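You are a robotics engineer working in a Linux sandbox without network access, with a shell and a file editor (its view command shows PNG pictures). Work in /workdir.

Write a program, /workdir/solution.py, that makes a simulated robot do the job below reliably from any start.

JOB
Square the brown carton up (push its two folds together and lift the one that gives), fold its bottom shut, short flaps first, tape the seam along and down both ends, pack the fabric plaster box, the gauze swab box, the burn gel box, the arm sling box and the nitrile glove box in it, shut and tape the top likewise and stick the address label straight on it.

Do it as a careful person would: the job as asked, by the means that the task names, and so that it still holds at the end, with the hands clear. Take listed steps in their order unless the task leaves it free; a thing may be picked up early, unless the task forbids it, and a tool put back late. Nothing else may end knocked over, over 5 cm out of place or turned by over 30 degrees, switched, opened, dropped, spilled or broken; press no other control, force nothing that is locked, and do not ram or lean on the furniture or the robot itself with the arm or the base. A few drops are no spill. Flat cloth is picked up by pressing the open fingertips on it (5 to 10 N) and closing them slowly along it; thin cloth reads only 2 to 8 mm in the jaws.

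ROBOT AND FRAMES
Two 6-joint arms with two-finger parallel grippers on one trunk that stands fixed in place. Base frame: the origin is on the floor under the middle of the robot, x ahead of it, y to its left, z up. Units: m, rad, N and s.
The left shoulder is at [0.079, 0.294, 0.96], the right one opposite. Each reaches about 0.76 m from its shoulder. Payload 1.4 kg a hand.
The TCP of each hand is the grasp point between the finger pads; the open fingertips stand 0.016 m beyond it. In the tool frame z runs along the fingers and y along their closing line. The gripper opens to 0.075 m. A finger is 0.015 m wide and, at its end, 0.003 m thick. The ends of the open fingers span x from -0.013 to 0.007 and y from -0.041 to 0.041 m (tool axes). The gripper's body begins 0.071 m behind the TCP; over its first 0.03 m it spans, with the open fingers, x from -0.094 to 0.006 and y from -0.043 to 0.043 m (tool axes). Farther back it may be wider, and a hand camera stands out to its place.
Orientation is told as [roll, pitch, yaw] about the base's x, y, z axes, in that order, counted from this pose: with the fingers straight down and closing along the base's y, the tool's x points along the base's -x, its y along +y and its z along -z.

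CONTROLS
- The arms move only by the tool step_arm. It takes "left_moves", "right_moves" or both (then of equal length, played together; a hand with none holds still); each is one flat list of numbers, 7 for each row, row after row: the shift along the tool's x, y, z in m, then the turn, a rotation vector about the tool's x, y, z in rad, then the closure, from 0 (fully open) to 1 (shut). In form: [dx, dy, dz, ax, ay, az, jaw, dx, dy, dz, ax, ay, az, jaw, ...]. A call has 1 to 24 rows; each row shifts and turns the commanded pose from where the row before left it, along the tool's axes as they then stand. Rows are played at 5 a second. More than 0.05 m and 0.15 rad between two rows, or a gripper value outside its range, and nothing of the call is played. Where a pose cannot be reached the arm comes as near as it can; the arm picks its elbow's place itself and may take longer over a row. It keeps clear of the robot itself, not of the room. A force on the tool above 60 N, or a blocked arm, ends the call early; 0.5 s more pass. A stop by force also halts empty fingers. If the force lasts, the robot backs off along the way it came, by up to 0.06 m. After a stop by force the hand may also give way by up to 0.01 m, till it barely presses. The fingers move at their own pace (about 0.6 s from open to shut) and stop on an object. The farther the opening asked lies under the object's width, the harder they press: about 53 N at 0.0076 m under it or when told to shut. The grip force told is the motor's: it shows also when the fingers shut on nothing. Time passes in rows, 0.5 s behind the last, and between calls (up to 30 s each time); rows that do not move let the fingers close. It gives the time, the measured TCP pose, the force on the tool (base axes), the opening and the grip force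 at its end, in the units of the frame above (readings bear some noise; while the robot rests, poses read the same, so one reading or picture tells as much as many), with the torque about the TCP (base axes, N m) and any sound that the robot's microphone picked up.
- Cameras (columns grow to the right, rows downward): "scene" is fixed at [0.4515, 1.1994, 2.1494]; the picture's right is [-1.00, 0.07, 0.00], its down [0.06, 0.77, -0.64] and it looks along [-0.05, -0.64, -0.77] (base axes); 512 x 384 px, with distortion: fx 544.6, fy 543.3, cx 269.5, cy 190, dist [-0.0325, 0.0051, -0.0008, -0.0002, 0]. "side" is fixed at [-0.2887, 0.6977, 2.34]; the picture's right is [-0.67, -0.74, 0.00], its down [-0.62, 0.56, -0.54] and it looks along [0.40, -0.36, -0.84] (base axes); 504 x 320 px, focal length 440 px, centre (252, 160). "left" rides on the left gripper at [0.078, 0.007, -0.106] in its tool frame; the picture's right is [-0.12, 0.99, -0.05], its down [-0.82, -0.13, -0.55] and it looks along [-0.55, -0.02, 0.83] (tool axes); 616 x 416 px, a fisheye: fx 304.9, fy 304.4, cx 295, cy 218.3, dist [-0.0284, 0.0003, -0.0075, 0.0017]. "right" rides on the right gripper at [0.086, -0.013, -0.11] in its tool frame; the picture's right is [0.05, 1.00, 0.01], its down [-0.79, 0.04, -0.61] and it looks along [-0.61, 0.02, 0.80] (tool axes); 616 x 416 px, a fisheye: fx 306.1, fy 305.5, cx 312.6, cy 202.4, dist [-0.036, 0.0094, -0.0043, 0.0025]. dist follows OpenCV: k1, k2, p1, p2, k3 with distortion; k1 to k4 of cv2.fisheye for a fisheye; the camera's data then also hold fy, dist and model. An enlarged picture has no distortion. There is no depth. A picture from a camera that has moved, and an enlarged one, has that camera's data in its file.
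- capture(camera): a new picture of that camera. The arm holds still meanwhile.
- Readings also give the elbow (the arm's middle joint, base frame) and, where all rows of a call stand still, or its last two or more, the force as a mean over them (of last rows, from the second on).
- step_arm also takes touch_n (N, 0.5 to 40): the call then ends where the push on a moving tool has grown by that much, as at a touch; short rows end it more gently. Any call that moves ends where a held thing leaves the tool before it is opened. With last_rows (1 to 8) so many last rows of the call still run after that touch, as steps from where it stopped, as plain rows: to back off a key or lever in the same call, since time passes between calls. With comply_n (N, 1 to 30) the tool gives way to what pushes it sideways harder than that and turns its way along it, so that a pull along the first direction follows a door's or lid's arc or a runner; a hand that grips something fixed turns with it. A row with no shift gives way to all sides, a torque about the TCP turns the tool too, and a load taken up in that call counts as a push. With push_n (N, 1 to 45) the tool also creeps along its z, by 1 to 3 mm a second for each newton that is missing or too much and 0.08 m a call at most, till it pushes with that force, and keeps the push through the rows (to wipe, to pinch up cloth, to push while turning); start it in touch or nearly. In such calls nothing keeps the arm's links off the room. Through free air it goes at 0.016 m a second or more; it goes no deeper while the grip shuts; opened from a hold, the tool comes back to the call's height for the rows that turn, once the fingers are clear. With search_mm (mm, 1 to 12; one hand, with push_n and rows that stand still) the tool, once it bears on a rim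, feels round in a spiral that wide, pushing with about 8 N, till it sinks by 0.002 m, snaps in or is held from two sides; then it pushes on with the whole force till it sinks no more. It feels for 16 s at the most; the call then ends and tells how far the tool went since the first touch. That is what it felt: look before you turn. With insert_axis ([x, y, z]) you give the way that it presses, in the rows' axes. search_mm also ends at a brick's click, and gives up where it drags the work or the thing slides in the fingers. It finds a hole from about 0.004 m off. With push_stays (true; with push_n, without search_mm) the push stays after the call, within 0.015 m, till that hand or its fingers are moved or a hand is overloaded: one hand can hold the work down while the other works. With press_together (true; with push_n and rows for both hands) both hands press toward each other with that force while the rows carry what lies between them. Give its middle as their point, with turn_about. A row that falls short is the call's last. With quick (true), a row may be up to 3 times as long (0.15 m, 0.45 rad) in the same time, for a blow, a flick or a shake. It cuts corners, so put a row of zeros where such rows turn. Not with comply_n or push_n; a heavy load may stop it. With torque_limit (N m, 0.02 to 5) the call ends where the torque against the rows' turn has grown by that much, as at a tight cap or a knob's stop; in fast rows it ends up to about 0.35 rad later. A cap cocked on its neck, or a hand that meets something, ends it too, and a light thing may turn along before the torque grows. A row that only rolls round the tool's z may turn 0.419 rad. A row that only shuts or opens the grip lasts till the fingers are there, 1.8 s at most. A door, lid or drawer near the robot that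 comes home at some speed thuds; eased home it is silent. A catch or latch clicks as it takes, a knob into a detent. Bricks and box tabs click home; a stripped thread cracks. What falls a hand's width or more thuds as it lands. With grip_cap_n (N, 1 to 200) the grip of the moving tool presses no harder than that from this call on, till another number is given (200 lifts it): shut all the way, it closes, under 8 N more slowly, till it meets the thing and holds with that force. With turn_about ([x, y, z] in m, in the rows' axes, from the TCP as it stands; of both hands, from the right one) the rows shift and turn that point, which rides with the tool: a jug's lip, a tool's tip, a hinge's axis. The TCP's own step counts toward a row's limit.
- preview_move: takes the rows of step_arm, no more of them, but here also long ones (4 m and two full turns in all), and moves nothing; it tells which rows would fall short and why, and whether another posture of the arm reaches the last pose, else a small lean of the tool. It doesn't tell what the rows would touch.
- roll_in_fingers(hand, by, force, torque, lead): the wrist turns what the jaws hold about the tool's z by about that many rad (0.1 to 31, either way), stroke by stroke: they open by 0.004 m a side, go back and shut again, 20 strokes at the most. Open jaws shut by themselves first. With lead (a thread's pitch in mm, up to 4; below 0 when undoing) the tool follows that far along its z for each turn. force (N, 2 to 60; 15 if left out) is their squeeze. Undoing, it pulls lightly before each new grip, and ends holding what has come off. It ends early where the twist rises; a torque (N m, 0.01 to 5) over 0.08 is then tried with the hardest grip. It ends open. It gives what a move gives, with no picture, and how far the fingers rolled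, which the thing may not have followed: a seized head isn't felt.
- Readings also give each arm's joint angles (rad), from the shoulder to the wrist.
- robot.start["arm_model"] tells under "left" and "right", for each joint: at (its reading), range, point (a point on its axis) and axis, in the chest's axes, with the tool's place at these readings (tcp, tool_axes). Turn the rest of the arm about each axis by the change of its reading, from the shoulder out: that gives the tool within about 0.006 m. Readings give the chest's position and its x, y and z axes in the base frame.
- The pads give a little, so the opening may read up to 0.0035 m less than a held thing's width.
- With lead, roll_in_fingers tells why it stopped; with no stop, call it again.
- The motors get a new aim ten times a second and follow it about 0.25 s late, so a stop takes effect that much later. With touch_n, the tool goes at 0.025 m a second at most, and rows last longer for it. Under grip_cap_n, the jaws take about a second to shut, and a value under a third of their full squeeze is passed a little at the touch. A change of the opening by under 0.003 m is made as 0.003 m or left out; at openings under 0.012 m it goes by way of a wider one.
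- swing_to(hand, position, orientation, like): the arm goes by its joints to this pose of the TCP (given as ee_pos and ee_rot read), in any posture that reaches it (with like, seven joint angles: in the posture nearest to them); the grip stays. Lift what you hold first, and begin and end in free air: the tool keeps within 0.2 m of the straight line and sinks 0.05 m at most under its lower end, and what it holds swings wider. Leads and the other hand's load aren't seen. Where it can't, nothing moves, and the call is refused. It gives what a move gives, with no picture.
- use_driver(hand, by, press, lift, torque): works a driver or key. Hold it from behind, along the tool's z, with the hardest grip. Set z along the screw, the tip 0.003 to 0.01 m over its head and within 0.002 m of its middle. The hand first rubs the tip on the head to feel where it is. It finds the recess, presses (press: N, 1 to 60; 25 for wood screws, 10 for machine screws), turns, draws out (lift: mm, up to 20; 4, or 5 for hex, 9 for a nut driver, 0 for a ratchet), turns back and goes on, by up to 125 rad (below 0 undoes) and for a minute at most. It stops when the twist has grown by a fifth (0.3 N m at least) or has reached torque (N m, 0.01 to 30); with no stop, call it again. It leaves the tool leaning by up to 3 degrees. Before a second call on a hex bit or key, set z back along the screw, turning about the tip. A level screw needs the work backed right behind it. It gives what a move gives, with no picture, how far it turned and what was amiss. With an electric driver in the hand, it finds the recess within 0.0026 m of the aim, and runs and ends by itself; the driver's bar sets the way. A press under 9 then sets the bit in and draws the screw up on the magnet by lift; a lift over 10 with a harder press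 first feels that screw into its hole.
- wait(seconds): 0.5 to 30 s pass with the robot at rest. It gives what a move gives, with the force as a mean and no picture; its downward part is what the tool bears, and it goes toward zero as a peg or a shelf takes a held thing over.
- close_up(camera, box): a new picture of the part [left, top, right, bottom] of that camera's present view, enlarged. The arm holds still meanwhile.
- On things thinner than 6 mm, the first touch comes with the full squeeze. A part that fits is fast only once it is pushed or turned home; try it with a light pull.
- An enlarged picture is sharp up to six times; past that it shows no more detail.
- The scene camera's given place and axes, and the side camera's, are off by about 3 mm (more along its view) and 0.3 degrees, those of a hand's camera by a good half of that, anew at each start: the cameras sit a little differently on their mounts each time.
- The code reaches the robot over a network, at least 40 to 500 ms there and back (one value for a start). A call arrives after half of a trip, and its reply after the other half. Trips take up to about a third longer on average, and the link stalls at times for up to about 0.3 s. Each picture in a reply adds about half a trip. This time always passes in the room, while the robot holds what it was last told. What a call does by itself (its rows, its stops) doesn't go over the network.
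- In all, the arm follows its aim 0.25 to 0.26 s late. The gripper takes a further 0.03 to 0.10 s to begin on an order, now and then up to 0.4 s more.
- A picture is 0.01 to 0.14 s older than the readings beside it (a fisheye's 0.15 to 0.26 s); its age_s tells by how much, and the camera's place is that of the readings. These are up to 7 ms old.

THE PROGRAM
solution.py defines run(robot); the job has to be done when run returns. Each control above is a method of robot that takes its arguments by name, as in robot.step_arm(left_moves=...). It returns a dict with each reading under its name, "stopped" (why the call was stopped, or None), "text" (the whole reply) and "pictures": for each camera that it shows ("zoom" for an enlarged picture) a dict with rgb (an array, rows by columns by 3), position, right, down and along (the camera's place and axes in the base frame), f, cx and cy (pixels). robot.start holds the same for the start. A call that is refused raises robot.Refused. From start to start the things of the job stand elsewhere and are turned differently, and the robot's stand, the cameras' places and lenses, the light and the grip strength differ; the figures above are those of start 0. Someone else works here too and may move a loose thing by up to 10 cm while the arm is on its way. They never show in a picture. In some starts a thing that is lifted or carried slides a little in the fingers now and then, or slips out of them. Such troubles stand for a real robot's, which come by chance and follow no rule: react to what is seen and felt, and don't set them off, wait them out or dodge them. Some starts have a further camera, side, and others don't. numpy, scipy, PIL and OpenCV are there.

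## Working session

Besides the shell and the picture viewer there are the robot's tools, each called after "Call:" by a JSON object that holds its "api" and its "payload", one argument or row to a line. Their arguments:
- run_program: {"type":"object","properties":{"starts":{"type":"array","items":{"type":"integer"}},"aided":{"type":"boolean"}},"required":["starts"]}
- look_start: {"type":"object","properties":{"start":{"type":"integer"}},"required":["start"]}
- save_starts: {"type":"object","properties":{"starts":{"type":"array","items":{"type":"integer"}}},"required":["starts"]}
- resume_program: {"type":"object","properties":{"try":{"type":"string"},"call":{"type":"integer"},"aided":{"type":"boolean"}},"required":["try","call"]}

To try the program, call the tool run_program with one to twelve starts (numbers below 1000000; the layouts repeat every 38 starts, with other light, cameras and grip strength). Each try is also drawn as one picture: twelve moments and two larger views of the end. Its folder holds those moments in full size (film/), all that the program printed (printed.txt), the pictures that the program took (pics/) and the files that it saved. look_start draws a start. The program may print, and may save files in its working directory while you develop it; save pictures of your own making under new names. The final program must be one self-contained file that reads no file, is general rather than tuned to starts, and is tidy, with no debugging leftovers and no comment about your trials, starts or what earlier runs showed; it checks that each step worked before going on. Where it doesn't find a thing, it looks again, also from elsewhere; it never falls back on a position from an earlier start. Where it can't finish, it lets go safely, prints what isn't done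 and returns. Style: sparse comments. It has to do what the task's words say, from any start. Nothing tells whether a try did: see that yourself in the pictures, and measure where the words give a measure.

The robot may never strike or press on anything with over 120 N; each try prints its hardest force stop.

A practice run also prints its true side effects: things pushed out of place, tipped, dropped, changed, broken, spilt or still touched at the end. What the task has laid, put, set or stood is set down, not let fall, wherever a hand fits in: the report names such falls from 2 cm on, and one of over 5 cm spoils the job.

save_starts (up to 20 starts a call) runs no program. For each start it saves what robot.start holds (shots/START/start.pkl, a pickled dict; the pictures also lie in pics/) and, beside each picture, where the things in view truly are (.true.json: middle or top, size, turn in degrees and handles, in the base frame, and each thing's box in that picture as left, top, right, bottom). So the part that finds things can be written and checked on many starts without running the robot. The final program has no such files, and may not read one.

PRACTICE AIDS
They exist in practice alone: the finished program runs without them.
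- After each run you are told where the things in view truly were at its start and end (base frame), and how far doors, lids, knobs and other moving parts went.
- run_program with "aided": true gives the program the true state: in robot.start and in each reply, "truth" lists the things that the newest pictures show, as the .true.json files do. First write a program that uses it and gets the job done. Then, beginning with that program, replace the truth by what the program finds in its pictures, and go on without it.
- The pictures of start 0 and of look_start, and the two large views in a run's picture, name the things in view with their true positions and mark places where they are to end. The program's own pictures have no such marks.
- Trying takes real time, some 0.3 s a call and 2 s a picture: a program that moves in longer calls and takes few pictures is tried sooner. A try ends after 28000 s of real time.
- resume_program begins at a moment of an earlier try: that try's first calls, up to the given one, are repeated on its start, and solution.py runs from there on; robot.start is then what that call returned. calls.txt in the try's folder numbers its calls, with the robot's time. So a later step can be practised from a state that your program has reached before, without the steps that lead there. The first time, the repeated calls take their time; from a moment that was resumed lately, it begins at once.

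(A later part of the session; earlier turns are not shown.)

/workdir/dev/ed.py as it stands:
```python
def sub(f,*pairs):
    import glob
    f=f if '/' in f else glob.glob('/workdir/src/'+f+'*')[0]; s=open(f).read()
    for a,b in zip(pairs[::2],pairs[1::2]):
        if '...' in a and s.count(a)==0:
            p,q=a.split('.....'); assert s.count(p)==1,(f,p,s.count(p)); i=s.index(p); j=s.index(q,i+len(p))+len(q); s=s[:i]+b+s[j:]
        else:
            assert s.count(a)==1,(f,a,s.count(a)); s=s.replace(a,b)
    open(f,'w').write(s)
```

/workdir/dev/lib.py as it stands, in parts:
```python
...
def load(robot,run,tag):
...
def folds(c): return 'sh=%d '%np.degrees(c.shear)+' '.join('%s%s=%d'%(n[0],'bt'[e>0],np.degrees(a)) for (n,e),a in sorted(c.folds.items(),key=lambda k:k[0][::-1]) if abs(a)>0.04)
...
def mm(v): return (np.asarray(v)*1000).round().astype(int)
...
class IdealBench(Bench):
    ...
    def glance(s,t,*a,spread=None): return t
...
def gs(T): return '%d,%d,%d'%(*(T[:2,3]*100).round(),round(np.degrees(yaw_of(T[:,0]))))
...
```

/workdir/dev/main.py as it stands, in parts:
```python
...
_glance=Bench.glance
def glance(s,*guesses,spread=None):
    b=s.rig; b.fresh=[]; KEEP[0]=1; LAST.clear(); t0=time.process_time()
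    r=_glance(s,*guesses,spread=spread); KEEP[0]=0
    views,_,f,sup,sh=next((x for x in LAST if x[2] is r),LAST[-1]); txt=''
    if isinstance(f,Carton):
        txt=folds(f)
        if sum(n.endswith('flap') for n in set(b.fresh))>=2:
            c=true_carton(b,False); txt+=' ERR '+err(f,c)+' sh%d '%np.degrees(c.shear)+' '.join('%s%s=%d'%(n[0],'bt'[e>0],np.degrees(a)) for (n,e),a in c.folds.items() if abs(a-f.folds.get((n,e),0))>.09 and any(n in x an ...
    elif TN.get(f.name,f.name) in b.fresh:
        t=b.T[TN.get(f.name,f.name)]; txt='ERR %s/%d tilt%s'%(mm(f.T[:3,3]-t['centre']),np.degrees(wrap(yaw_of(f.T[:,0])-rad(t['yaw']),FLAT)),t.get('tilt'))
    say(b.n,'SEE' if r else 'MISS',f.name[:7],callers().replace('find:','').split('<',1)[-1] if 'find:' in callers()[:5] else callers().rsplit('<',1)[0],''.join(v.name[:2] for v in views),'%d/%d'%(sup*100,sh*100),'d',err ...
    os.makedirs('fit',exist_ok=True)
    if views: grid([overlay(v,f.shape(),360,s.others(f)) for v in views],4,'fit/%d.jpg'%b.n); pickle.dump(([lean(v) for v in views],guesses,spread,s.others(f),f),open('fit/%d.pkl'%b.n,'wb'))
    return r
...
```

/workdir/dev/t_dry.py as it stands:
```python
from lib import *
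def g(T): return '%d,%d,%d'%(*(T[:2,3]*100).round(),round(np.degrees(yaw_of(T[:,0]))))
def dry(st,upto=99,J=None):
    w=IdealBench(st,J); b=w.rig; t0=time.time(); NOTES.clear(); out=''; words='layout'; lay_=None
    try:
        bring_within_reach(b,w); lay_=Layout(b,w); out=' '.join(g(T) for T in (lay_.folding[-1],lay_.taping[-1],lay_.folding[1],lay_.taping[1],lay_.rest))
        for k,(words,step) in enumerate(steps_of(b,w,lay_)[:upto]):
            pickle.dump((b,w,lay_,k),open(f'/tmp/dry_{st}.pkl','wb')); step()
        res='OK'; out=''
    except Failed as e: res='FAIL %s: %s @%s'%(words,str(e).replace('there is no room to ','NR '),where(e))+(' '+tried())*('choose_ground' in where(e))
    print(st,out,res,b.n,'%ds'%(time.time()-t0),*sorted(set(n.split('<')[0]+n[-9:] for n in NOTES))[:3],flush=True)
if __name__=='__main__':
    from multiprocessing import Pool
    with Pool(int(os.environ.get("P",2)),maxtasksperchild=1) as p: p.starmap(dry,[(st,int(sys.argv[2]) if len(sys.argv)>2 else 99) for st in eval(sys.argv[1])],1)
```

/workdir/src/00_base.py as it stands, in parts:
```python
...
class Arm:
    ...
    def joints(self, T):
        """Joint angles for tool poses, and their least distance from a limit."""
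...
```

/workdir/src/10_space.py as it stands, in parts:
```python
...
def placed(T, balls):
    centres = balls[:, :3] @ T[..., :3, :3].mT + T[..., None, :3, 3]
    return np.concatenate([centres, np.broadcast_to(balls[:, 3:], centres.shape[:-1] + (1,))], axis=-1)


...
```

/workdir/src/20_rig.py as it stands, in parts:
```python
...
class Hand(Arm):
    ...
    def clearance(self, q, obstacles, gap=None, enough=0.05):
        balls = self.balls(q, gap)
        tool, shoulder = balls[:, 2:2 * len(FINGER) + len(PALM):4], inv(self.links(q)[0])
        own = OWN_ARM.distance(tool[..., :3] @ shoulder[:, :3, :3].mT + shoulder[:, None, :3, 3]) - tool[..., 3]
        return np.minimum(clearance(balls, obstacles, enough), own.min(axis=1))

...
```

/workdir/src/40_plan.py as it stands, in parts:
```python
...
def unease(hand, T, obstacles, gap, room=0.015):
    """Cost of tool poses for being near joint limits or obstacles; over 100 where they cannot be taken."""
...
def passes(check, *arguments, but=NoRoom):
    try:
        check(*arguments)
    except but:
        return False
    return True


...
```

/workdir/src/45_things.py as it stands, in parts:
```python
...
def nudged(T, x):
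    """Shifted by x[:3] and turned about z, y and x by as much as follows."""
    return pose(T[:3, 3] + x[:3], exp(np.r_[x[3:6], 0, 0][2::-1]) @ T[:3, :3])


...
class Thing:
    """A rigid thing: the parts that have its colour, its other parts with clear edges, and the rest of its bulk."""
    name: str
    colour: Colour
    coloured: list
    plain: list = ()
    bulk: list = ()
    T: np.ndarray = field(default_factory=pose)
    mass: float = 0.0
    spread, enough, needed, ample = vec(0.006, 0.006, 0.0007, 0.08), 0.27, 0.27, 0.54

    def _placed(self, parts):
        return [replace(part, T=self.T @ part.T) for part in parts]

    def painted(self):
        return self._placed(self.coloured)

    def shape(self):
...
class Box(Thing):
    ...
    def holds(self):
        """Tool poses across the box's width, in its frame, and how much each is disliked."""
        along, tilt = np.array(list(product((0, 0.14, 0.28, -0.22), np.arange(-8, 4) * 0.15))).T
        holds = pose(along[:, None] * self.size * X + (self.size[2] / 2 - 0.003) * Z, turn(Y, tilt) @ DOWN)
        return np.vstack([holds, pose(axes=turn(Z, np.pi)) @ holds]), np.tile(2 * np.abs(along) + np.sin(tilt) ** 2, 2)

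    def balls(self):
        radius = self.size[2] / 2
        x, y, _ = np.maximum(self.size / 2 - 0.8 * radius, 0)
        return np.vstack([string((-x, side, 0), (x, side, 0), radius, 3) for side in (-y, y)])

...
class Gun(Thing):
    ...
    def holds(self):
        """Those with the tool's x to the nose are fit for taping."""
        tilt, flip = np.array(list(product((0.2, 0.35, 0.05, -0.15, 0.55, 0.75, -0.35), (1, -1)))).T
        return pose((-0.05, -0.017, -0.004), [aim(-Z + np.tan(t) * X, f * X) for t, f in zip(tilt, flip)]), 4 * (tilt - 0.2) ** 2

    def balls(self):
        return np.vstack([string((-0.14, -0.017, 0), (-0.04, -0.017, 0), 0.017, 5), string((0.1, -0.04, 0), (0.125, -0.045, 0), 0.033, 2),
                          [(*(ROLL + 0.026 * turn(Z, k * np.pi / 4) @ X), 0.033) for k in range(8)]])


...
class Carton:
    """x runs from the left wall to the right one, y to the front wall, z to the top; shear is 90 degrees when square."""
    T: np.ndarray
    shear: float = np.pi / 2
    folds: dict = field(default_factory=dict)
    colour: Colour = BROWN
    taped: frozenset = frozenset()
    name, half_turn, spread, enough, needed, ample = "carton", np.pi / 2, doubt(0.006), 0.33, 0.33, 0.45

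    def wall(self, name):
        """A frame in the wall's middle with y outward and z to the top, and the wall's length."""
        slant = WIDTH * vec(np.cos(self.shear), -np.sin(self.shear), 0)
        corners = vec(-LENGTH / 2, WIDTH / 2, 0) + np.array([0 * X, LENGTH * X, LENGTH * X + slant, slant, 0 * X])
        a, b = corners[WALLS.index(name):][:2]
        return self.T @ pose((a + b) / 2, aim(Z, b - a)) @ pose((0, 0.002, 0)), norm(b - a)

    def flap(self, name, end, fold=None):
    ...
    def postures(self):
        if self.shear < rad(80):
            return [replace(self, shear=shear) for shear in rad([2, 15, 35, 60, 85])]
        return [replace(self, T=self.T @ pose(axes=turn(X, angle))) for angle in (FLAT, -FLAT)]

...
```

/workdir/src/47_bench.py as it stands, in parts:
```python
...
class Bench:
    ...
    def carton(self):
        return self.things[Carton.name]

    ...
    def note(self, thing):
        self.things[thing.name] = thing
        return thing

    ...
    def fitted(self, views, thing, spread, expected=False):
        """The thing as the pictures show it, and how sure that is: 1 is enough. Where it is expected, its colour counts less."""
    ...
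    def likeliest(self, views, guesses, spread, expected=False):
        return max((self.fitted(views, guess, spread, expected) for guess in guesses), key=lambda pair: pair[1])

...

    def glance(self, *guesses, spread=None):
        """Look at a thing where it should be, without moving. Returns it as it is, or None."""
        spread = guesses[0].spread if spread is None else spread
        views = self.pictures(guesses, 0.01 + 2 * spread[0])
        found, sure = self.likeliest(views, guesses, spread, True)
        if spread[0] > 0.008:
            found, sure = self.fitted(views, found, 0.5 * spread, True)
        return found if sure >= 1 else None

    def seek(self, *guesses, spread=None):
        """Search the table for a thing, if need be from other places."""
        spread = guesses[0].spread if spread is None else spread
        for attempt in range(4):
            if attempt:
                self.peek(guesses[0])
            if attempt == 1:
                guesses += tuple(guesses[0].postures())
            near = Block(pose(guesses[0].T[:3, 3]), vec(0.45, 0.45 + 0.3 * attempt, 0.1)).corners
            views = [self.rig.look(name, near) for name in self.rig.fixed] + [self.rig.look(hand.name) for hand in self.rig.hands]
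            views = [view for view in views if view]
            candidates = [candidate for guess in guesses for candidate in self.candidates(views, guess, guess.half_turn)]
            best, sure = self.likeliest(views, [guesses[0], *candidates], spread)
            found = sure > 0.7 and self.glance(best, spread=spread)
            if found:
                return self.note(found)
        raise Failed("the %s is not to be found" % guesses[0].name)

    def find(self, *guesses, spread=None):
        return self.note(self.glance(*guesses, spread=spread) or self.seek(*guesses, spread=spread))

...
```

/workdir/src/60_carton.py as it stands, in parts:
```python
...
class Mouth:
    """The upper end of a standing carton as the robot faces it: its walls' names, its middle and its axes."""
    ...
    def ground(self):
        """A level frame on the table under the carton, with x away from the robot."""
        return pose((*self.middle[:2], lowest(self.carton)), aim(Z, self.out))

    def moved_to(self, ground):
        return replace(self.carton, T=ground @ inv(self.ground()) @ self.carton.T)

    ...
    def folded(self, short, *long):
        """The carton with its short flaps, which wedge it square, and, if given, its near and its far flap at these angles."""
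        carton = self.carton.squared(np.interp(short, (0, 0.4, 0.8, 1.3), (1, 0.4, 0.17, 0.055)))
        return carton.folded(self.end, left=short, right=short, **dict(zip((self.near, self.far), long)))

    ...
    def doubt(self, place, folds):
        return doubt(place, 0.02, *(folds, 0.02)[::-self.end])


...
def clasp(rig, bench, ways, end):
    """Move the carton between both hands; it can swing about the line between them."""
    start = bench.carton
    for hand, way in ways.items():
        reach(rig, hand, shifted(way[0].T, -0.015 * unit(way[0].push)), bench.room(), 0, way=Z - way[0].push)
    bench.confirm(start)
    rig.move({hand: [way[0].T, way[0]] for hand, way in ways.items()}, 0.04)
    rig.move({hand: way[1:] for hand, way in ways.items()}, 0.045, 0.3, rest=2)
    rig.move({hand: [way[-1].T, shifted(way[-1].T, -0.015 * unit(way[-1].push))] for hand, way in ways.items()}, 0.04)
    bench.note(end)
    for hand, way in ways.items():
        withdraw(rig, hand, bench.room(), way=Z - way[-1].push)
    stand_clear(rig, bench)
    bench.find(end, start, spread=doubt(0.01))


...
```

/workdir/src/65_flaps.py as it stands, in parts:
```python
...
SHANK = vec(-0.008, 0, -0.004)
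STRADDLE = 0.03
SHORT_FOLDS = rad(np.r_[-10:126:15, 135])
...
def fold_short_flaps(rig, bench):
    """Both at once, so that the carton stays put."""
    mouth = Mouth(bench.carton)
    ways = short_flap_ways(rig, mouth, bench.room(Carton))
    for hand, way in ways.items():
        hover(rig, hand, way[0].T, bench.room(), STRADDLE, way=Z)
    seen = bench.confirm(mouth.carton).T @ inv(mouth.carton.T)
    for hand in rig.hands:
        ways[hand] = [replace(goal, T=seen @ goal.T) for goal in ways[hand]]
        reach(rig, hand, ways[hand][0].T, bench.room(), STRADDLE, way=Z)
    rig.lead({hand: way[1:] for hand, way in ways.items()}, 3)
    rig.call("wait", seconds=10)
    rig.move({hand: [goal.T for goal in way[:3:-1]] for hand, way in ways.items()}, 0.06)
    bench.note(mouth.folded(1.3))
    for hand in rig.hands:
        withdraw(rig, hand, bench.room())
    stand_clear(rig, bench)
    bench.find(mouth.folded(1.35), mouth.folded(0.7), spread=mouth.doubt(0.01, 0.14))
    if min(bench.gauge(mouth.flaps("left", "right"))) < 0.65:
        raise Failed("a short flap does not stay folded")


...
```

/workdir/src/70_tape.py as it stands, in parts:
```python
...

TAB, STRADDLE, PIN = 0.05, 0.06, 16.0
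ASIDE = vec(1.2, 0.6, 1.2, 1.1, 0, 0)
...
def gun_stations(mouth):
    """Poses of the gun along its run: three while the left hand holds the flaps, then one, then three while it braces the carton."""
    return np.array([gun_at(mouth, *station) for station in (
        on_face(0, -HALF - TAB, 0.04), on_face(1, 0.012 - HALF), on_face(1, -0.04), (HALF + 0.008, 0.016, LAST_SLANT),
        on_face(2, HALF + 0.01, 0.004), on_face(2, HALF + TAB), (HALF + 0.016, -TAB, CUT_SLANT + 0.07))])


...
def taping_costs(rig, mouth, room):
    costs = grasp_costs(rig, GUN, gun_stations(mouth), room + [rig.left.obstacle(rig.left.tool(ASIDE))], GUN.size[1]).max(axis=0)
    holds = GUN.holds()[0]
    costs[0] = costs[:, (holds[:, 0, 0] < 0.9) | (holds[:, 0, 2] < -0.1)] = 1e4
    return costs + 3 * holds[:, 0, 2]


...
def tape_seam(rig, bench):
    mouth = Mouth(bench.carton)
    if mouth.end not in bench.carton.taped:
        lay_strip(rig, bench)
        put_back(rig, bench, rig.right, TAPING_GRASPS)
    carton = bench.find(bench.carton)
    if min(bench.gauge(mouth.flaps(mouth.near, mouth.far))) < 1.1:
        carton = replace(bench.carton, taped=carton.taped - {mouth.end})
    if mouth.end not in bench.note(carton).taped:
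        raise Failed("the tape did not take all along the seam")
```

```bash
cd /workdir && cat > dev/t3.py <<'E'
from ed import sub
sub('70','''TAB, STRADDLE, PIN = 0.05, 0.06, 16.0''','''TAB, PIN = 0.05, 16.0''',
'''    carton = bench.find(bench.carton)
    if min.....if mouth.end not in bench.note(carton).taped:''','''    sprung = replace(Mouth(bench.carton).folded(1.45, 0.85, 0.6), taped=bench.carton.taped - {mouth.end})
    if mouth.end not in bench.find(bench.carton, sprung).taped:''')
sub('65','STRADDLE = 0.03','STRADDLE = 0.06','"right"))) < 0.65','"right"))) < 0.9')
sub('47','''        return max((self.fitted(views, guess, spread, expected) for guess in guesses), key=lambda pair: pair[1])''',
'''        """The best of the guesses; a near tie goes to the first."""
        fits = [self.fitted(views, guess, spread, expected) for guess in guesses]
        return max(fits, key=lambda pair: pair[1] * (1.05 if pair is fits[0] else 1))''',
'''    def glance(self, *guesses, spread=None):''','''    def glance(self, *guesses, spread=None, wary=True):''',
'''        return found if sure >= 1 else None''','''        return found if sure >= 1 + wary * found.wariness else None''',
'''self.glance(best, spread=spread)''','''self.glance(best, spread=spread, wary=attempt < 2)''')
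sub('45','''    spread, enough, needed, ample = vec(0.006, 0.006, 0.0007, 0.08), 0.27, 0.27, 0.54''',
'''    spread, enough, needed, ample, wariness = vec(0.006, 0.006, 0.0007, 0.08), 0.27, 0.27, 0.54, 0.0''',
'''    name, half_turn, spread, enough, needed, ample = "carton", np.pi / 2, doubt(0.006), 0.33, 0.33, 0.45
''','''    name, half_turn, enough, needed, ample, wariness = "carton", np.pi / 2, 0.33, 0.33, 0.39, 0.15

    @property
    def play(self):
        """How far it may shear by itself: a tube with no flap folded creeps."""
        return 0.07 if self.shear > 0.5 and max(self.folds.values(), default=0) < 0.9 else 0.02

    @property
    def spread(self):
        return doubt(0.006, self.play)
''',
'''        if self.shear < rad(80):
            return''','''        if self.shear < rad(80) and abs(self.T[2, 2]) < 0.7:
            return''')
sub('60','doubt(place, 0.02, *','doubt(place, self.carton.play, *','spread=doubt(0.01))','spread=doubt(0.01, start.play))')
E
dev/py t3.py; sed -i 's/def glance(s,\*guesses,spread=None):/def glance(s,*guesses,spread=None,**kw):/; s/_glance(s,\*guesses,spread=spread)/_glance(s,*guesses,spread=spread,**kw)/' dev/main.py; grep -n "glance" dev/t_dry.py dev/lib.py; grep -n "doubt(" src/*.py | cut -c1-150; cat src/85_layout.py; grep -E "^layout|^== (9|1[5-7])|^(8[0-9][0-9]|9[0-9][0-9]|FAIL)" runs/117_start126/log.txt | cut -c1-250
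```

```text
dev/lib.py:194:    def glance(s,t,*a,spread=None): return t
src/45_things.py:24:def doubt(place, shear=0.02, bottom=0.03, top=0.03):
src/45_things.py:138:        return doubt(0.006, self.play)
src/47_bench.py:199:        carton, spread = self.carton, doubt(0.014, 0.1, 0.1, 0.1)
src/55_square.py:98:    bench.find(bench.carton, *stages[-3::-1], spread=doubt(0.012, 0.12))
src/60_carton.py:43:    def doubt(self, place, folds):
src/60_carton.py:44:        return doubt(place, self.carton.play, *(folds, 0.02)[::-self.end])
src/60_carton.py:119:    bench.find(end, start, spread=doubt(0.01, start.play))
src/60_carton.py:196:    bench.find(upright, lying, spread=Mouth(upright).doubt(0.014, 0.1))
src/65_flaps.py:57:    bench.find(mouth.folded(1.35), mouth.folded(0.7), spread=mouth.doubt(0.01, 0.14))
src/65_flaps.py:125:    bench.note(bench.glance(folded, spread=mouth.doubt(0.006, 0.1)) or folded)
src/65_flaps.py:144:    bench.note(bench.glance(begun, spread=mouth.doubt(0.005, 0.08)) or begun)
src/65_flaps.py:157:    bench.find(bench.carton, spread=mouth.doubt(0.009, 0.14))
src/70_tape.py:151:    return Mouth(bench.note(bench.glance(shut, spread=mouth.doubt(0.005, 0.02)) or shut))


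# ---------------------------------------------------------------- sharing out the table

def crowded(grounds, zone, things):
    """For each level frame, how many of the things lie in a zone that is built over it."""
    return sum(clearance(placed(inv(grounds) @ thing.T, thing.balls()), [zone]) < 0.004 for thing in things)


class Layout:
    """Where the carton is to stand for each piece of work, and where the gun lies meanwhile."""

    def __init__(self, rig, bench):
        self.rig, self.bench, self.home = rig, bench, None
        self.fixed = bench.room(Carton, GUN, *BOXES)
        self.folding, self.taping = {}, {}
        bench.zones = {Carton.name: []}
        for end in (BOTTOM, TOP):
            mouth = Mouth(standing(Carton(pose()).sealed(BOTTOM) if end == TOP else Carton(pose()), pose(), end))
            self.taping[end] = self.place_taping(Mouth(mouth.folded(FLAT, FLAT, FLAT)))
            self.folding[end] = self.place_folding(mouth, self.taping[end])
        self.packing = Mouth(mouth.moved_to(self.folding[TOP]))
        bench.zones[Carton.name] += self.packing.carton.blocks()
        self.keep_squaring_free(self.place_squaring(self.fixed))
        self.place_gun([box for box in bench.boxes if grasp_costs(rig, box, box.T, bench.room(box)).min() < 100])

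    def place(self, balls, liking, check, reach):
        zone = Block(pose(), 2 * vec(HALF_WIDTH + 0.025, HALF + reach, 0.06))
        middle = self.bench.carton.folds_at().mean(axis=0)
        ground = choose_ground(self.bench, balls, self.fixed, lambda grounds: liking(grounds) + 8 * np.abs(grounds[:, 1, 3] - middle[1])
                               + crowded(grounds, zone, self.bench.boxes), check, "work on the carton")
        self.bench.zones[Carton.name].append(replace(zone, T=ground))
        return ground

    def place_taping(self, mouth, most=3.5):
        left, right = self.rig.hands
        stations = gun_stations(mouth)

        def liking(grounds):
            T = grounds[:, None] @ stations @ GUN.holds()[0][FOR_TAPING, None, None]
            taping = (unease(right, T, [], None).max(axis=2) + unease(right, T[:, :, 5], TRUNK, 0.02, 0.03)).min(axis=0)
            holding = unease(left, grounds @ touching(mouth.place(0.03, 0.01, 0.05), flap_holding_axes(mouth)), [], None)
            on_gun = crowded(grounds, Block(pose(), 2 * vec(HALF_WIDTH, HALF, 0.1)), [self.bench.gun]) * (mouth.end == TOP)
            yaw_lacks = rad(55) + 2 * (grounds[:, 1, 3] + 0.05) - np.arcsin(grounds[:, 1, 0])
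            return taping + 2 * holding + 3 * on_gun + 8 * np.maximum(yaw_lacks, 0) + 100 * (yaw_lacks > 0.45)

        def check(ground):
            check_taping(self.rig, Mouth(mouth.moved_to(ground)), self.fixed, most)
            return ground

        balls = np.vstack([carton_balls(mouth.carton), *placed(stations[[0, 5]], GUN.balls())])
        try:
            return self.place(balls, liking, check, 0.08 if mouth.end == TOP else 0.025)
        except NoRoom:
            return self.place_taping(feasible(mouth, 10 * most, "tape the carton"), 2 * most)

    def place_folding(self, mouth, taping, leeway=0.01):
        errors = np.array([nudged(pose(), error) for error in ((0, 0, 0, 0), (0.012, 0.012, 0, -0.1), (0.012, -0.012, 0, 0.1))])

        def liking(grounds):
            holding = unease(self.rig.right, grounds[:, None] @ errors @ over_short_flaps(mouth, 0.02), [], None)
            return holding[:, 0] + np.minimum(holding[:, 1:], 4).sum(axis=1) + 15 * effort(grounds, taping)

        def check(ground):
            check_flaps(self.rig, Mouth(mouth.moved_to(nudged(ground, leeway * vec(-1, -1, 0, 5)))), self.fixed)
            hold = check_flaps(self.rig, Mouth(mouth.moved_to(ground)), self.fixed)
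            drag = between(ground, taping, (0.5, 1)) @ inv(ground) @ hold
            return feasible(ground, unease(self.rig.left, drag, self.fixed + TRUNK, CARD).max(), "draw the carton along")

        try:
            return self.place(carton_balls(mouth.carton), liking, check, 0.035)
        except NoRoom:
            return self.place_folding(feasible(mouth, 100 * (not leeway), "fold the flaps"), taping, 0)

    def place_squaring(self, room):
        """The flat carton, shifted as little as will let it be squared and stood up."""
        flat = self.bench.carton
        for along, away in sorted(product((0, 0.03, 0.06, 0.09, -0.04, -0.08), (0, 0.03, 0.05, 0.08, -0.04)), key=lambda by: norm(vec(*by) - 0.01)):
            carton = replace(flat, T=flat.T @ pose((along, 0, away)))
            stages = opening_stages(replace(carton, T=carton.T @ pose((-0.004, 0, -0.006))))
            lying = replace(stages[-1], shear=FLAT)
            if (all(fold_way(hand, stages, room)[2] < 100 for hand in self.rig.hands)
                    and passes(rolling_way, self.rig, lying, standing(lying, self.folding[BOTTOM], BOTTOM), room)):
                return carton
        return flat

    def keep_squaring_free(self, flat):
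        stages = opening_stages(flat)
        zones = eased(self.bench.carton.blocks() + flat.blocks(), -0.01)
        for hand in self.rig.hands:
            plans = [fold_way(hand, stages, room) for room in (self.bench.room(Carton, GUN), self.fixed)]
            way, gap, _ = plans[0] if plans[0][-1] < plans[1][-1] + 1.5 else plans[1]
            zones.append(low_part(Cluster(np.vstack(placed(np.array(way), tool_balls(gap)))), self.bench))
        self.bench.zones["squaring"] = zones

    def place_gun(self, loose):
        rig, bench, gun = self.rig, self.bench, self.bench.gun
        first = grasp_costs(rig, gun, gun.T, bench.room(GUN, Carton))
        place, _, cost = find_place(rig, bench, gun, first, TAPING_GRASPS, bench.room(GUN, *loose) + bench.kept_free(gun), loose)
        self.rest = feasible(place, cost, "turn the tape gun round")
        bench.zones[GUN.name] = eased(replace(gun, T=place).blocks(), -0.012) + [Block(place @ pose((-0.05, -0.017, 0)), vec(0.08, 0.11, 0.05))]

    def make_room(self):
        """Move the boxes that are in the way or would be out of reach behind the carton, as far as they can be moved now."""
        rig, bench = self.rig, self.bench
        for _, name in product(range(3), [box.name for box in bench.boxes]):
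            box = bench.things[name]
            if (clearance(placed(box.T[None], box.balls()), bench.kept_free(box))[0] < 0.004
                    or grasp_costs(rig, box, box.T, self.fixed + self.packing.carton.blocks()).min() > 100):
                then = np.min([packing_costs(rig, box, self.packing, slot, [])[1].min(axis=0) for slot in QUARTERS], axis=0)
                passes(put_aside, rig, bench, box, np.minimum(then, then.min() + 5))

    def square_up(self):
        rig, bench = self.rig, self.bench
        if bench.carton.shear < rad(10):
            flat = self.place_squaring(self.fixed + bench.gun.blocks())
            self.keep_squaring_free(flat)
            self.make_room()
            shift_flat(rig, bench, flat.T[:3, 3])
        square(rig, bench)
        del bench.zones["squaring"]

    def ready_gun(self):
        """Lay the gun out of the way, turned so that it can be taken for taping."""
        rig, bench = self.rig, self.bench
        self.make_room()
        if clearance(placed(self.rest[None], GUN.balls()), bench.others(GUN))[0] < 0.005:
            self.place_gun([])
        costs = grasp_costs(rig, GUN, self.rest, bench.room(GUN))
        hand = rig.hands[fetch(rig, bench, GUN, feasible(costs, costs.min(), "lay down the tape gun"))[0]]
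        if self.home is None:
            self.home = hand.thing.T
        lay(rig, bench, hand, self.rest)

    def return_gun(self):
        rig, bench = self.rig, self.bench
        offs = np.array(list(product((0, -0.014, 0.014), (0, -0.014, 0.014), (0,), (0, -0.2, 0.2))))
        places = np.array([nudged(self.home, off) for off in offs])
        bench.zones = {}
        for _ in range(3):
            costs = grasp_costs(rig, GUN, places, bench.room(GUN)) + norm(offs * (100, 100, 0, 7))[:, None, None]
            costs[clearance(placed(places, GUN.balls()), bench.others(GUN)) < 0.008] = 1e4
            if costs.min() < 100:
                return bring(rig, bench, GUN, places, costs)
            bench.find(bench.carton)
            start = swivel(rig, bench).ground()
            home = eased(replace(GUN, T=self.home).blocks(), -0.01) + [Block(self.home @ pose(-0.1 * X), vec(0.2, 0.13, 0.2))]
            slide(rig, bench, lambda grounds: 25 * effort(grounds, start), home)
        raise Failed("the tape gun's place is not free")
layout 36,-3,50 38,-9,60 38,-6,45 43,-17,45 27,-37,-75
== 9 turn the carton over call 594 t=1095 real 1437 cpu 143
804 SEE carton pack_one:47 scri 51/82 d -10,-7,0/1 sh=87 bb=90 fb=90 lb=90 rb=90 ERR -8,0,2/0 sh87 
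812 SEE arm sli confirm:177<take:44 sile 61/37 d 0,5,0/0 ERR [-7  0  2]/0 tilt0
824 SEE arm sli see_held:193<lay:72 sile 76/81 d 2,-2,1/1 ERR [-8 -1  3]/0 tilt2
== 15 fold the top's short flaps call 834 t=1616 real 1960 cpu 207
839 SEE carton confirm:177<fold_short_flaps:46 scsi 52/80 d 0,-1,0/0 sh=87 bb=90 fb=90 lb=90 rb=90 ERR -8,0,1/0 sh87 
863 SEE carton fold_short_flaps:57 scsi 54/92 d 0,-1,0/0 sh=87 bb=90 fb=90 lb=90 rb=90 lt=86 rt=80
865 GAUGE fold_short_flaps:58 lt=86(87?) rt=80(79?)
== 16 fold the top's long flaps call 865 t=1682 real 2029 cpu 213
870 SEE carton confirm:177<fold_long_flaps:135 sisc 55/90 d 0,0,0/0 sh=87 bb=90 fb=90 lb=90 rb=90 lt=86 rt=80 ERR -7,-1,1/0 sh87 
884 SEE carton fold_long_flaps:144 scle 53/82 d -2,0,0/1 sh=87 bb=90 fb=90 lb=90 rb=90 ft=43 lt=85 rt=83 ERR -8,-1,0/0 sh87 
908 SEE carton fold_near_flap:125<<genexpr>:145 scsi 55/75 d 8,9,0/3 sh=88 bb=90 fb=90 lb=90 rb=90 bt=53 ft=45 lt=88 rt=86 ERR -8,-1,1/0 sh88 bt=19
910 GAUGE fold_near_flap:126 bt=21(19)
933 MISS carton fold_near_flap:125<<genexpr>:145 scsi 32/55 d 5,8,0/4 sh=88 bb=90 fb=90 lb=90 rb=90 bt=57 ft=39 lt=88 rt=91 ERR -13,-9,0/-1 sh88 ft=46 bt=51
935 GAUGE fold_near_flap:126 bt=73(51)
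944 SEE carton fold_long_flaps:157 scsi 59/60 d 8,13,-1/4 sh=88 bb=90 fb=90 lb=90 rb=90 bt=52 ft=31 lt=80 rt=88 ERR -8,-1,1/0 sh88 lt=87
946 GAUGE fold_long_flaps:158 bt=52(51) ft=31(31?)
== 17 tape the top call 946 t=1840 real 2306 cpu 221
946 TROUBLE there is no room to tape the carton lay_strip:168<tape_seam:195<persist:29
954 SEE carton review:201 scsi 55/59 d 0,0,0/0 sh=88 bb=90 fb=90 lb=90 rb=90 bt=51 ft=31 lt=78 rt=87 ERR -8,-1,0/0 sh88 lt=87
956 GAUGE review:203 ft=31(31?) rt=87(88?) bt=51(51) lt=78(87)
960 TROUBLE there is no room to tape the carton lay_strip:168<tape_seam:195<persist:29
968 SEE carton review:201 scsi 56/57 d 0,0,0/0 sh=88 bb=90 fb=90 lb=90 rb=90 bt=51 ft=30 lt=78 rt=87 ERR -8,-1,0/0 sh88 lt=87
970 GAUGE review:203 ft=30(31?) rt=87(88?) bt=51(51) lt=78(87)
974 TROUBLE there is no room to tape the carton lay_strip:168<tape_seam:195<persist:29
FAILED there is no room to tape the carton lay_strip:168<tape_seam:195<persist:29 
```

```bash
cd /workdir && sed -i 's/def glance(s,t,\*a,spread=None): return t/def glance(s,t,*a,**k): return t/' dev/lib.py && grep -n "def explain" -A22 dev/lib.py; grep -n "def pinches" -A10 src/*.py; cat src/40_plan.py | sed -n 1,75p
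```

```text
223:def explain():
224-    _bw=globals()['best_way']
225-    def bw(h,st,gap,*a,**k):
226-        way,c=_bw(h,st,gap,*a,**k)
227-        if c>100:
228-            bad=[i for i,T in enumerate(way) if unease(h,T[None],st[i][1],gap)[0]>100]; print(callers(),round(c),'stations',bad,'of',len(st),[len(s[0]) for s in st] if not way else '','nobs',len(st[0][1]))
229-            if bad: why(h,[way[i] for i in bad[-2:]],[st[i][1] for i in bad[-2:]],gap)
230-        return way,c
231-    globals()['best_way']=bw
src/40_plan.py:37:def pinches(places, closing, step=0.12):
src/40_plan.py-38-    """Tool poses at the places that close along a direction."""
src/40_plan.py-39-    axes = aim(closing, vec(0.31, 0.47, 0.83))[:, [1, 2, 0]] @ turn(Y, np.arange(0, 2 * np.pi, step))
src/40_plan.py-40-    axes = np.vstack([axes, axes @ turn(Z, np.pi)])
src/40_plan.py-41-    return pose(np.reshape(places, (-1, 1, 3)), axes).reshape(-1, 4, 4)
src/40_plan.py-42-
src/40_plan.py-43-
src/40_plan.py-44-def unease(hand, T, obstacles, gap, room=0.015):
src/40_plan.py-45-    """Cost of tool poses for being near joint limits or obstacles; over 100 where they cannot be taken."""
src/40_plan.py-46-    if T.size > 16 * 6000 and len(T) > 1:
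src/40_plan.py-47-        return np.concatenate([unease(hand, part, obstacles, gap, room) for part in np.array_split(T, 2)])


# ---------------------------------------------------------------- planning

TRUNK = [Block(pose((-0.07, 0, 0.86)), (0.44, 0.9, 0.1)), Block(pose((-0.07, 0, 0.45)), (0.36, 0.36, 0.8)),
         Block(pose((-0.044, 0.01, 1.3)), (0.08, 0.09, 0.8))]


def all_axes(step=0.22):
    """Tool axes spread evenly over the directions from straight down to a little above level."""
    out = []
    for tilt in np.arange(0, 1.75, step):
        for bearing in np.linspace(0, 2 * np.pi, max(1, round(2 * np.pi * np.sin(tilt) / step)), endpoint=False):
            lean = turn(turn(Z, bearing) @ Y, -tilt) @ DOWN
            out += list(lean @ turn(Z, np.arange(20) * np.pi / 10))
    return np.array(out)


ANY_AXES = all_axes()


def facing(direction, within):
    return ANY_AXES[ANY_AXES[:, :, 2] @ unit(direction) > np.cos(within)]


def clinging(lean):
    """Tool axes whose fingertips do not slip on a level face, as the fingers' smooth front edges do."""
    axes = facing(-Z, lean)
    return axes[np.abs(axes[:, 2, 0]) < 0.5]


def touching(place, axes, point=TIP):
    """Tool poses that bring a point of the tool to a place."""
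    return pose(place, axes) @ pose(-np.asarray(point))


def pinches(places, closing, step=0.12):
    """Tool poses at the places that close along a direction."""
    axes = aim(closing, vec(0.31, 0.47, 0.83))[:, [1, 2, 0]] @ turn(Y, np.arange(0, 2 * np.pi, step))
    axes = np.vstack([axes, axes @ turn(Z, np.pi)])
    return pose(np.reshape(places, (-1, 1, 3)), axes).reshape(-1, 4, 4)


def unease(hand, T, obstacles, gap, room=0.015):
    """Cost of tool poses for being near joint limits or obstacles; over 100 where they cannot be taken."""
    if T.size > 16 * 6000 and len(T) > 1:
        return np.concatenate([unease(hand, part, obstacles, gap, room) for part in np.array_split(T, 2)])
    q, margin = hand.joints(T)
    cost = np.where(margin > 0.05, 0.03 / np.maximum(margin, 0.05) ** 1.5 + 0.05 * norm(q[..., 4:]) ** 2, 1e4)
    usable = cost < 100
    if obstacles and usable.any():
        clear = hand.clearance(q[usable], obstacles, gap, room)
        cost[usable] += 4 * (1 - clear / room) ** 2 + 100 * (clear < 0)
    return cost


def best_way(hand, stations, gap, liking=0.0, room=0.015, steady=3.0):
    """One pose from each station's (poses, obstacles), turning little between them. Returns the poses and their cost."""
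    total, trail, last = None, [], None
    for T, obstacles in stations:
        if not len(T):
            return [], np.inf
        cost = unease(hand, T, obstacles, gap, room) + liking
        keep = np.argsort(cost)[:400]
        T, cost = T[keep], cost[keep]
        if last is None:
            total, back = cost, None
        else:
            turning = cdist(T[:, :3, :3].reshape(-1, 9), last[:, :3, :3].reshape(-1, 9)) / np.sqrt(2)
            through = total + steady * turning * (1 + 3 * turning)
            total, back = cost + through.min(axis=1), through.argmin(axis=1)
        trail.append((T, back))
        last = T
    k, way = total.argmin(), []
    for T, back in trail[::-1]:
```

```bash
cd /workdir && cat > dev/t1.py <<'E'
from lib import *
b,w,lay=load(None,'117_start126','17')
m=Mouth(w.carton); print(gs(m.ground()),gs(lay.taping[1]),mm(m.ground()[:3,3]-lay.taping[1][:3,3]))
room=w.room(Carton,GUN)
for k in FOR_TAPING:
    T=gun_stations(m)@GUN.holds()[0][k]
    print(unease(b.right,T,[],.02).round(1),unease(b.right,T,room+TRUNK,.02).round(1),b.right.joints(T)[1].round(2))
print(mm(clearance(placed(gun_stations(m),GUN.balls()),room[1:]+TRUNK)))
for off in ((0,0,0,0),(.01,0,0,0),(-.01,0,0,0),(0,.01,0,0),(0,-.01,0,0),(0,0,0,.06),(0,0,0,-.06)):
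    mm_=Mouth(m.moved_to(nudged(lay.taping[1],off))); print(off,taping_costs(b,mm_,room).min().round(1),passes(check_taping,b,Mouth(mm_.folded(FLAT,FLAT,FLAT)),room,99))
E
dev/py t1.py; sed -n 1,110p src/50_handling.py
```

```text
44,-16,49 43,-17,45 [ 8 13 -1]
[0.2 0.1 0.1 0.2 0.2 0.3 0.3] [  0.2   0.1   0.1   0.2   0.2 105.6   0.3] [0.44 0.5  0.71 0.35 0.32 0.23 0.25]
[    0.2     0.1     0.1     0.3     0.4 10000.      0.6] [    0.2     0.1     0.1     0.3     0.4 10000.      0.6] [ 0.4   0.47  0.65  0.24  0.21 -0.09  0.14]
[50 50 50 50 50 50 50]
(0, 0, 0, 0) 4.6 True
(0.01, 0, 0, 0) 1.4 True
(-0.01, 0, 0, 0) 108.7 False
(0, 0.01, 0, 0) 4.5 True
(0, -0.01, 0, 0) 4.6 True
(0, 0, 0, 0.06) 108.5 False
(0, 0, 0, -0.06) 1.4 True


# ---------------------------------------------------------------- taking and laying

HANDY = 14.0


def least(costs):
    return np.unravel_index(costs.argmin(), costs.shape)


def grasp_costs(rig, thing, places, room, gap=None):
    """Costs by place, hand and hold. The first obstacle is what the thing rests on."""
    holds, dislike = thing.holds()
    obstacles = room and eased(room[:1], 0.01) + room[1:] + TRUNK
    return np.stack([unease(hand, places[..., None, :, :] @ holds, obstacles, gap or thing.opening) + dislike
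                     for hand in rig.hands], axis=-2)


def find_place(rig, bench, thing, first, then, room, shunned=()):
    """Where to lay a thing, given what each grasp costs before and after. Returns the place, the grasp and the cost."""
    places = bench.places(np.arange(-thing.half_turn, thing.half_turn, np.pi / 12)) @ pose((thing.T[2, 3] - bench.table) * Z)
    balls = placed(places, thing.balls())
    clear = clearance(balls, room[1:], 0.04)
    margin = bench.margin(balls[:, balls[0, :, 2] - balls[0, :, 3] < bench.table + 0.005]).min(axis=1)
    cost = 4 * (1 - clear / 0.04) ** 2 + 3 * norm((places - thing.T)[:, :3, 3]) + 3 * (margin < 0.03)
    cost += sum(2.0 * (clearance(balls, other.blocks()) < 0.02) for other in shunned)
    fit_ones = (clear > 0.012) & (bench.margin(places[:, :3, 3]) > 0.04) & (margin > 0)
    if not fit_ones.any():
        return thing.T, None, np.inf
    places, cost = places[fit_ones], cost[fit_ones]
    for obstacles, most, chance in (([], 300, 3), (room, 1, 0)):
        grasps = grasp_costs(rig, thing, places, obstacles)
        total = cost + (grasps + first).min(axis=(1, 2)) + (grasps + then).min(axis=(1, 2))
        keep = np.argsort(total + chance * np.random.default_rng(0).random(len(total)))[:most]
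        places, cost = places[keep], cost[keep]
    return places[0], least(grasps[keep[0]] + first), total.min()


def take(rig, bench, thing, grasp):
    hand, hold = rig.hands[grasp[0]], thing.holds()[0][grasp[1]]
    make_way(rig, rig.other(hand), bench.room())
    hover(rig, hand, thing.T @ hold, bench.room(), thing.opening)
    thing = bench.confirm(thing)
    reach(rig, hand, thing.T @ hold, bench.room(), thing.opening)
    gap = rig.grip(hand, 0) if thing.mass else rig.grip_gently(hand, thing.size[1])
    if abs(gap + 0.001 - thing.size[1]) > 0.006:
        bench.lost.add(thing.name)
        raise Failed("the %s was not gripped" % thing.name)
    hand.carry(thing, hold)
    rig.go(hand, shifted(hand.goal.T, 0.015 * Z), speed=0.04)
    withdraw(rig, hand, bench.room(), way=Z)
    if thing.mass:
        rig.go(hand, shifted(hand.goal.T, 0.015 * Z), speed=0.05, rest=2)
        hand.load = (np.clip(hand.weigh(hand.load[1]), 0.6 * thing.mass, 1.5 * thing.mass), hand.load[1])
    return hand


def set_down(rig, hand, most):
    """Lower what the hand holds till it bears, and ease the pressure."""
    start, free = hand.goal.T, np.clip(hand.miss[2], -0.004, 0.002)
    for down in np.arange(0.004, most + 0.001, 0.004):
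        if hand.miss[2] < free - 0.005:
            break
        rig.go(hand, shifted(start, -down * Z), speed=0.02)
    hand.carry()
    rig.go(hand, shifted(hand.goal.T, -hand.miss), speed=0.04, rest=2)


def lay(rig, bench, hand, place):
    thing, room = replace(hand.thing, T=place), bench.room()
    hover(rig, hand, place @ hand.hold, room, way=Z)
    bench.see_held(hand)
    reach(rig, hand, shifted(place, 0.005 * Z) @ hand.hold, room, way=Z)
    set_down(rig, hand, 0.008)
    bench.note(thing)
    rig.grip(hand, min(hand.gap + (0.03 if thing.mass else 0.011), OPEN_WIDTH))
    withdraw(rig, hand, bench.room(), way=Z)


def shove(rig, bench, thing, spot, step, down, lean, outcome=None):
    """Set shut fingertips on a spot, pressing down with a force, and take the thing a step along the table."""
    moved, room = replace(thing, T=shifted(thing.T, step) if outcome is None else outcome), bench.room(thing)
    stations = [(touching(place, clinging(lean)), eased(room[:1] + state.blocks(), 0.008) + room[1:] + eased(TRUNK, -0.012))
                for place, state in ((spot, thing), (spot + step, moved))]
    way, cost, hand = min(((*best_way(hand, stations, 0, steady=20), hand) for hand in rig.hands), key=lambda plan: plan[1])
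    start, end = feasible(way, cost, "reach the " + thing.name)
    make_way(rig, rig.other(hand), bench.room())
    reach(rig, hand, shifted(start, 0.025 * Z), bench.room(), 0, way=Z)
    bench.confirm(thing)
    rig.go(hand, start, Aim(start, 0, -down * Z), Aim(end, 0, down * (unit(step) / 2 - Z)), shifted(end, 0.004 * Z), speed=0.04)
    bench.note(moved)
    withdraw(rig, hand, bench.room(), way=Z)
    return bench.seek(moved)


def draw_nearer(rig, bench, box):
    """Press on a box's nearer end and slide it towards the shoulder; it swings round behind the fingertips."""
    shoulder = min((hand.base for hand in rig.hands), key=lambda base: norm(base - box.T[:3, 3]))
    spot = min(at(box.T, box.size * [(0.25, 0, 0.5), (-0.25, 0, 0.5)]), key=lambda point: norm(point - shoulder))
    steps = turn(Z, vec(0, 0.4, -0.4, 0.8, -0.8)) @ unit((shoulder - spot) * (1, 1, 0)) * vec(0.1, 0.07, 0.04)[:, None, None]
    steps = steps.reshape(-1, 3)
    swept = np.concatenate([placed(shifted(box.T, share * steps), box.balls()) for share in (0.5, 1)], axis=1)
    return shove(rig, bench, box, spot, steps[clearance(swept, bench.others(box), 0.025).argmax()], 4, 1.15)


def bring_within_reach(rig, bench):
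    for _ in range(3):
        for box in bench.boxes:
            if grasp_costs(rig, box, box.T, [bench.top]).min() > 100:
```

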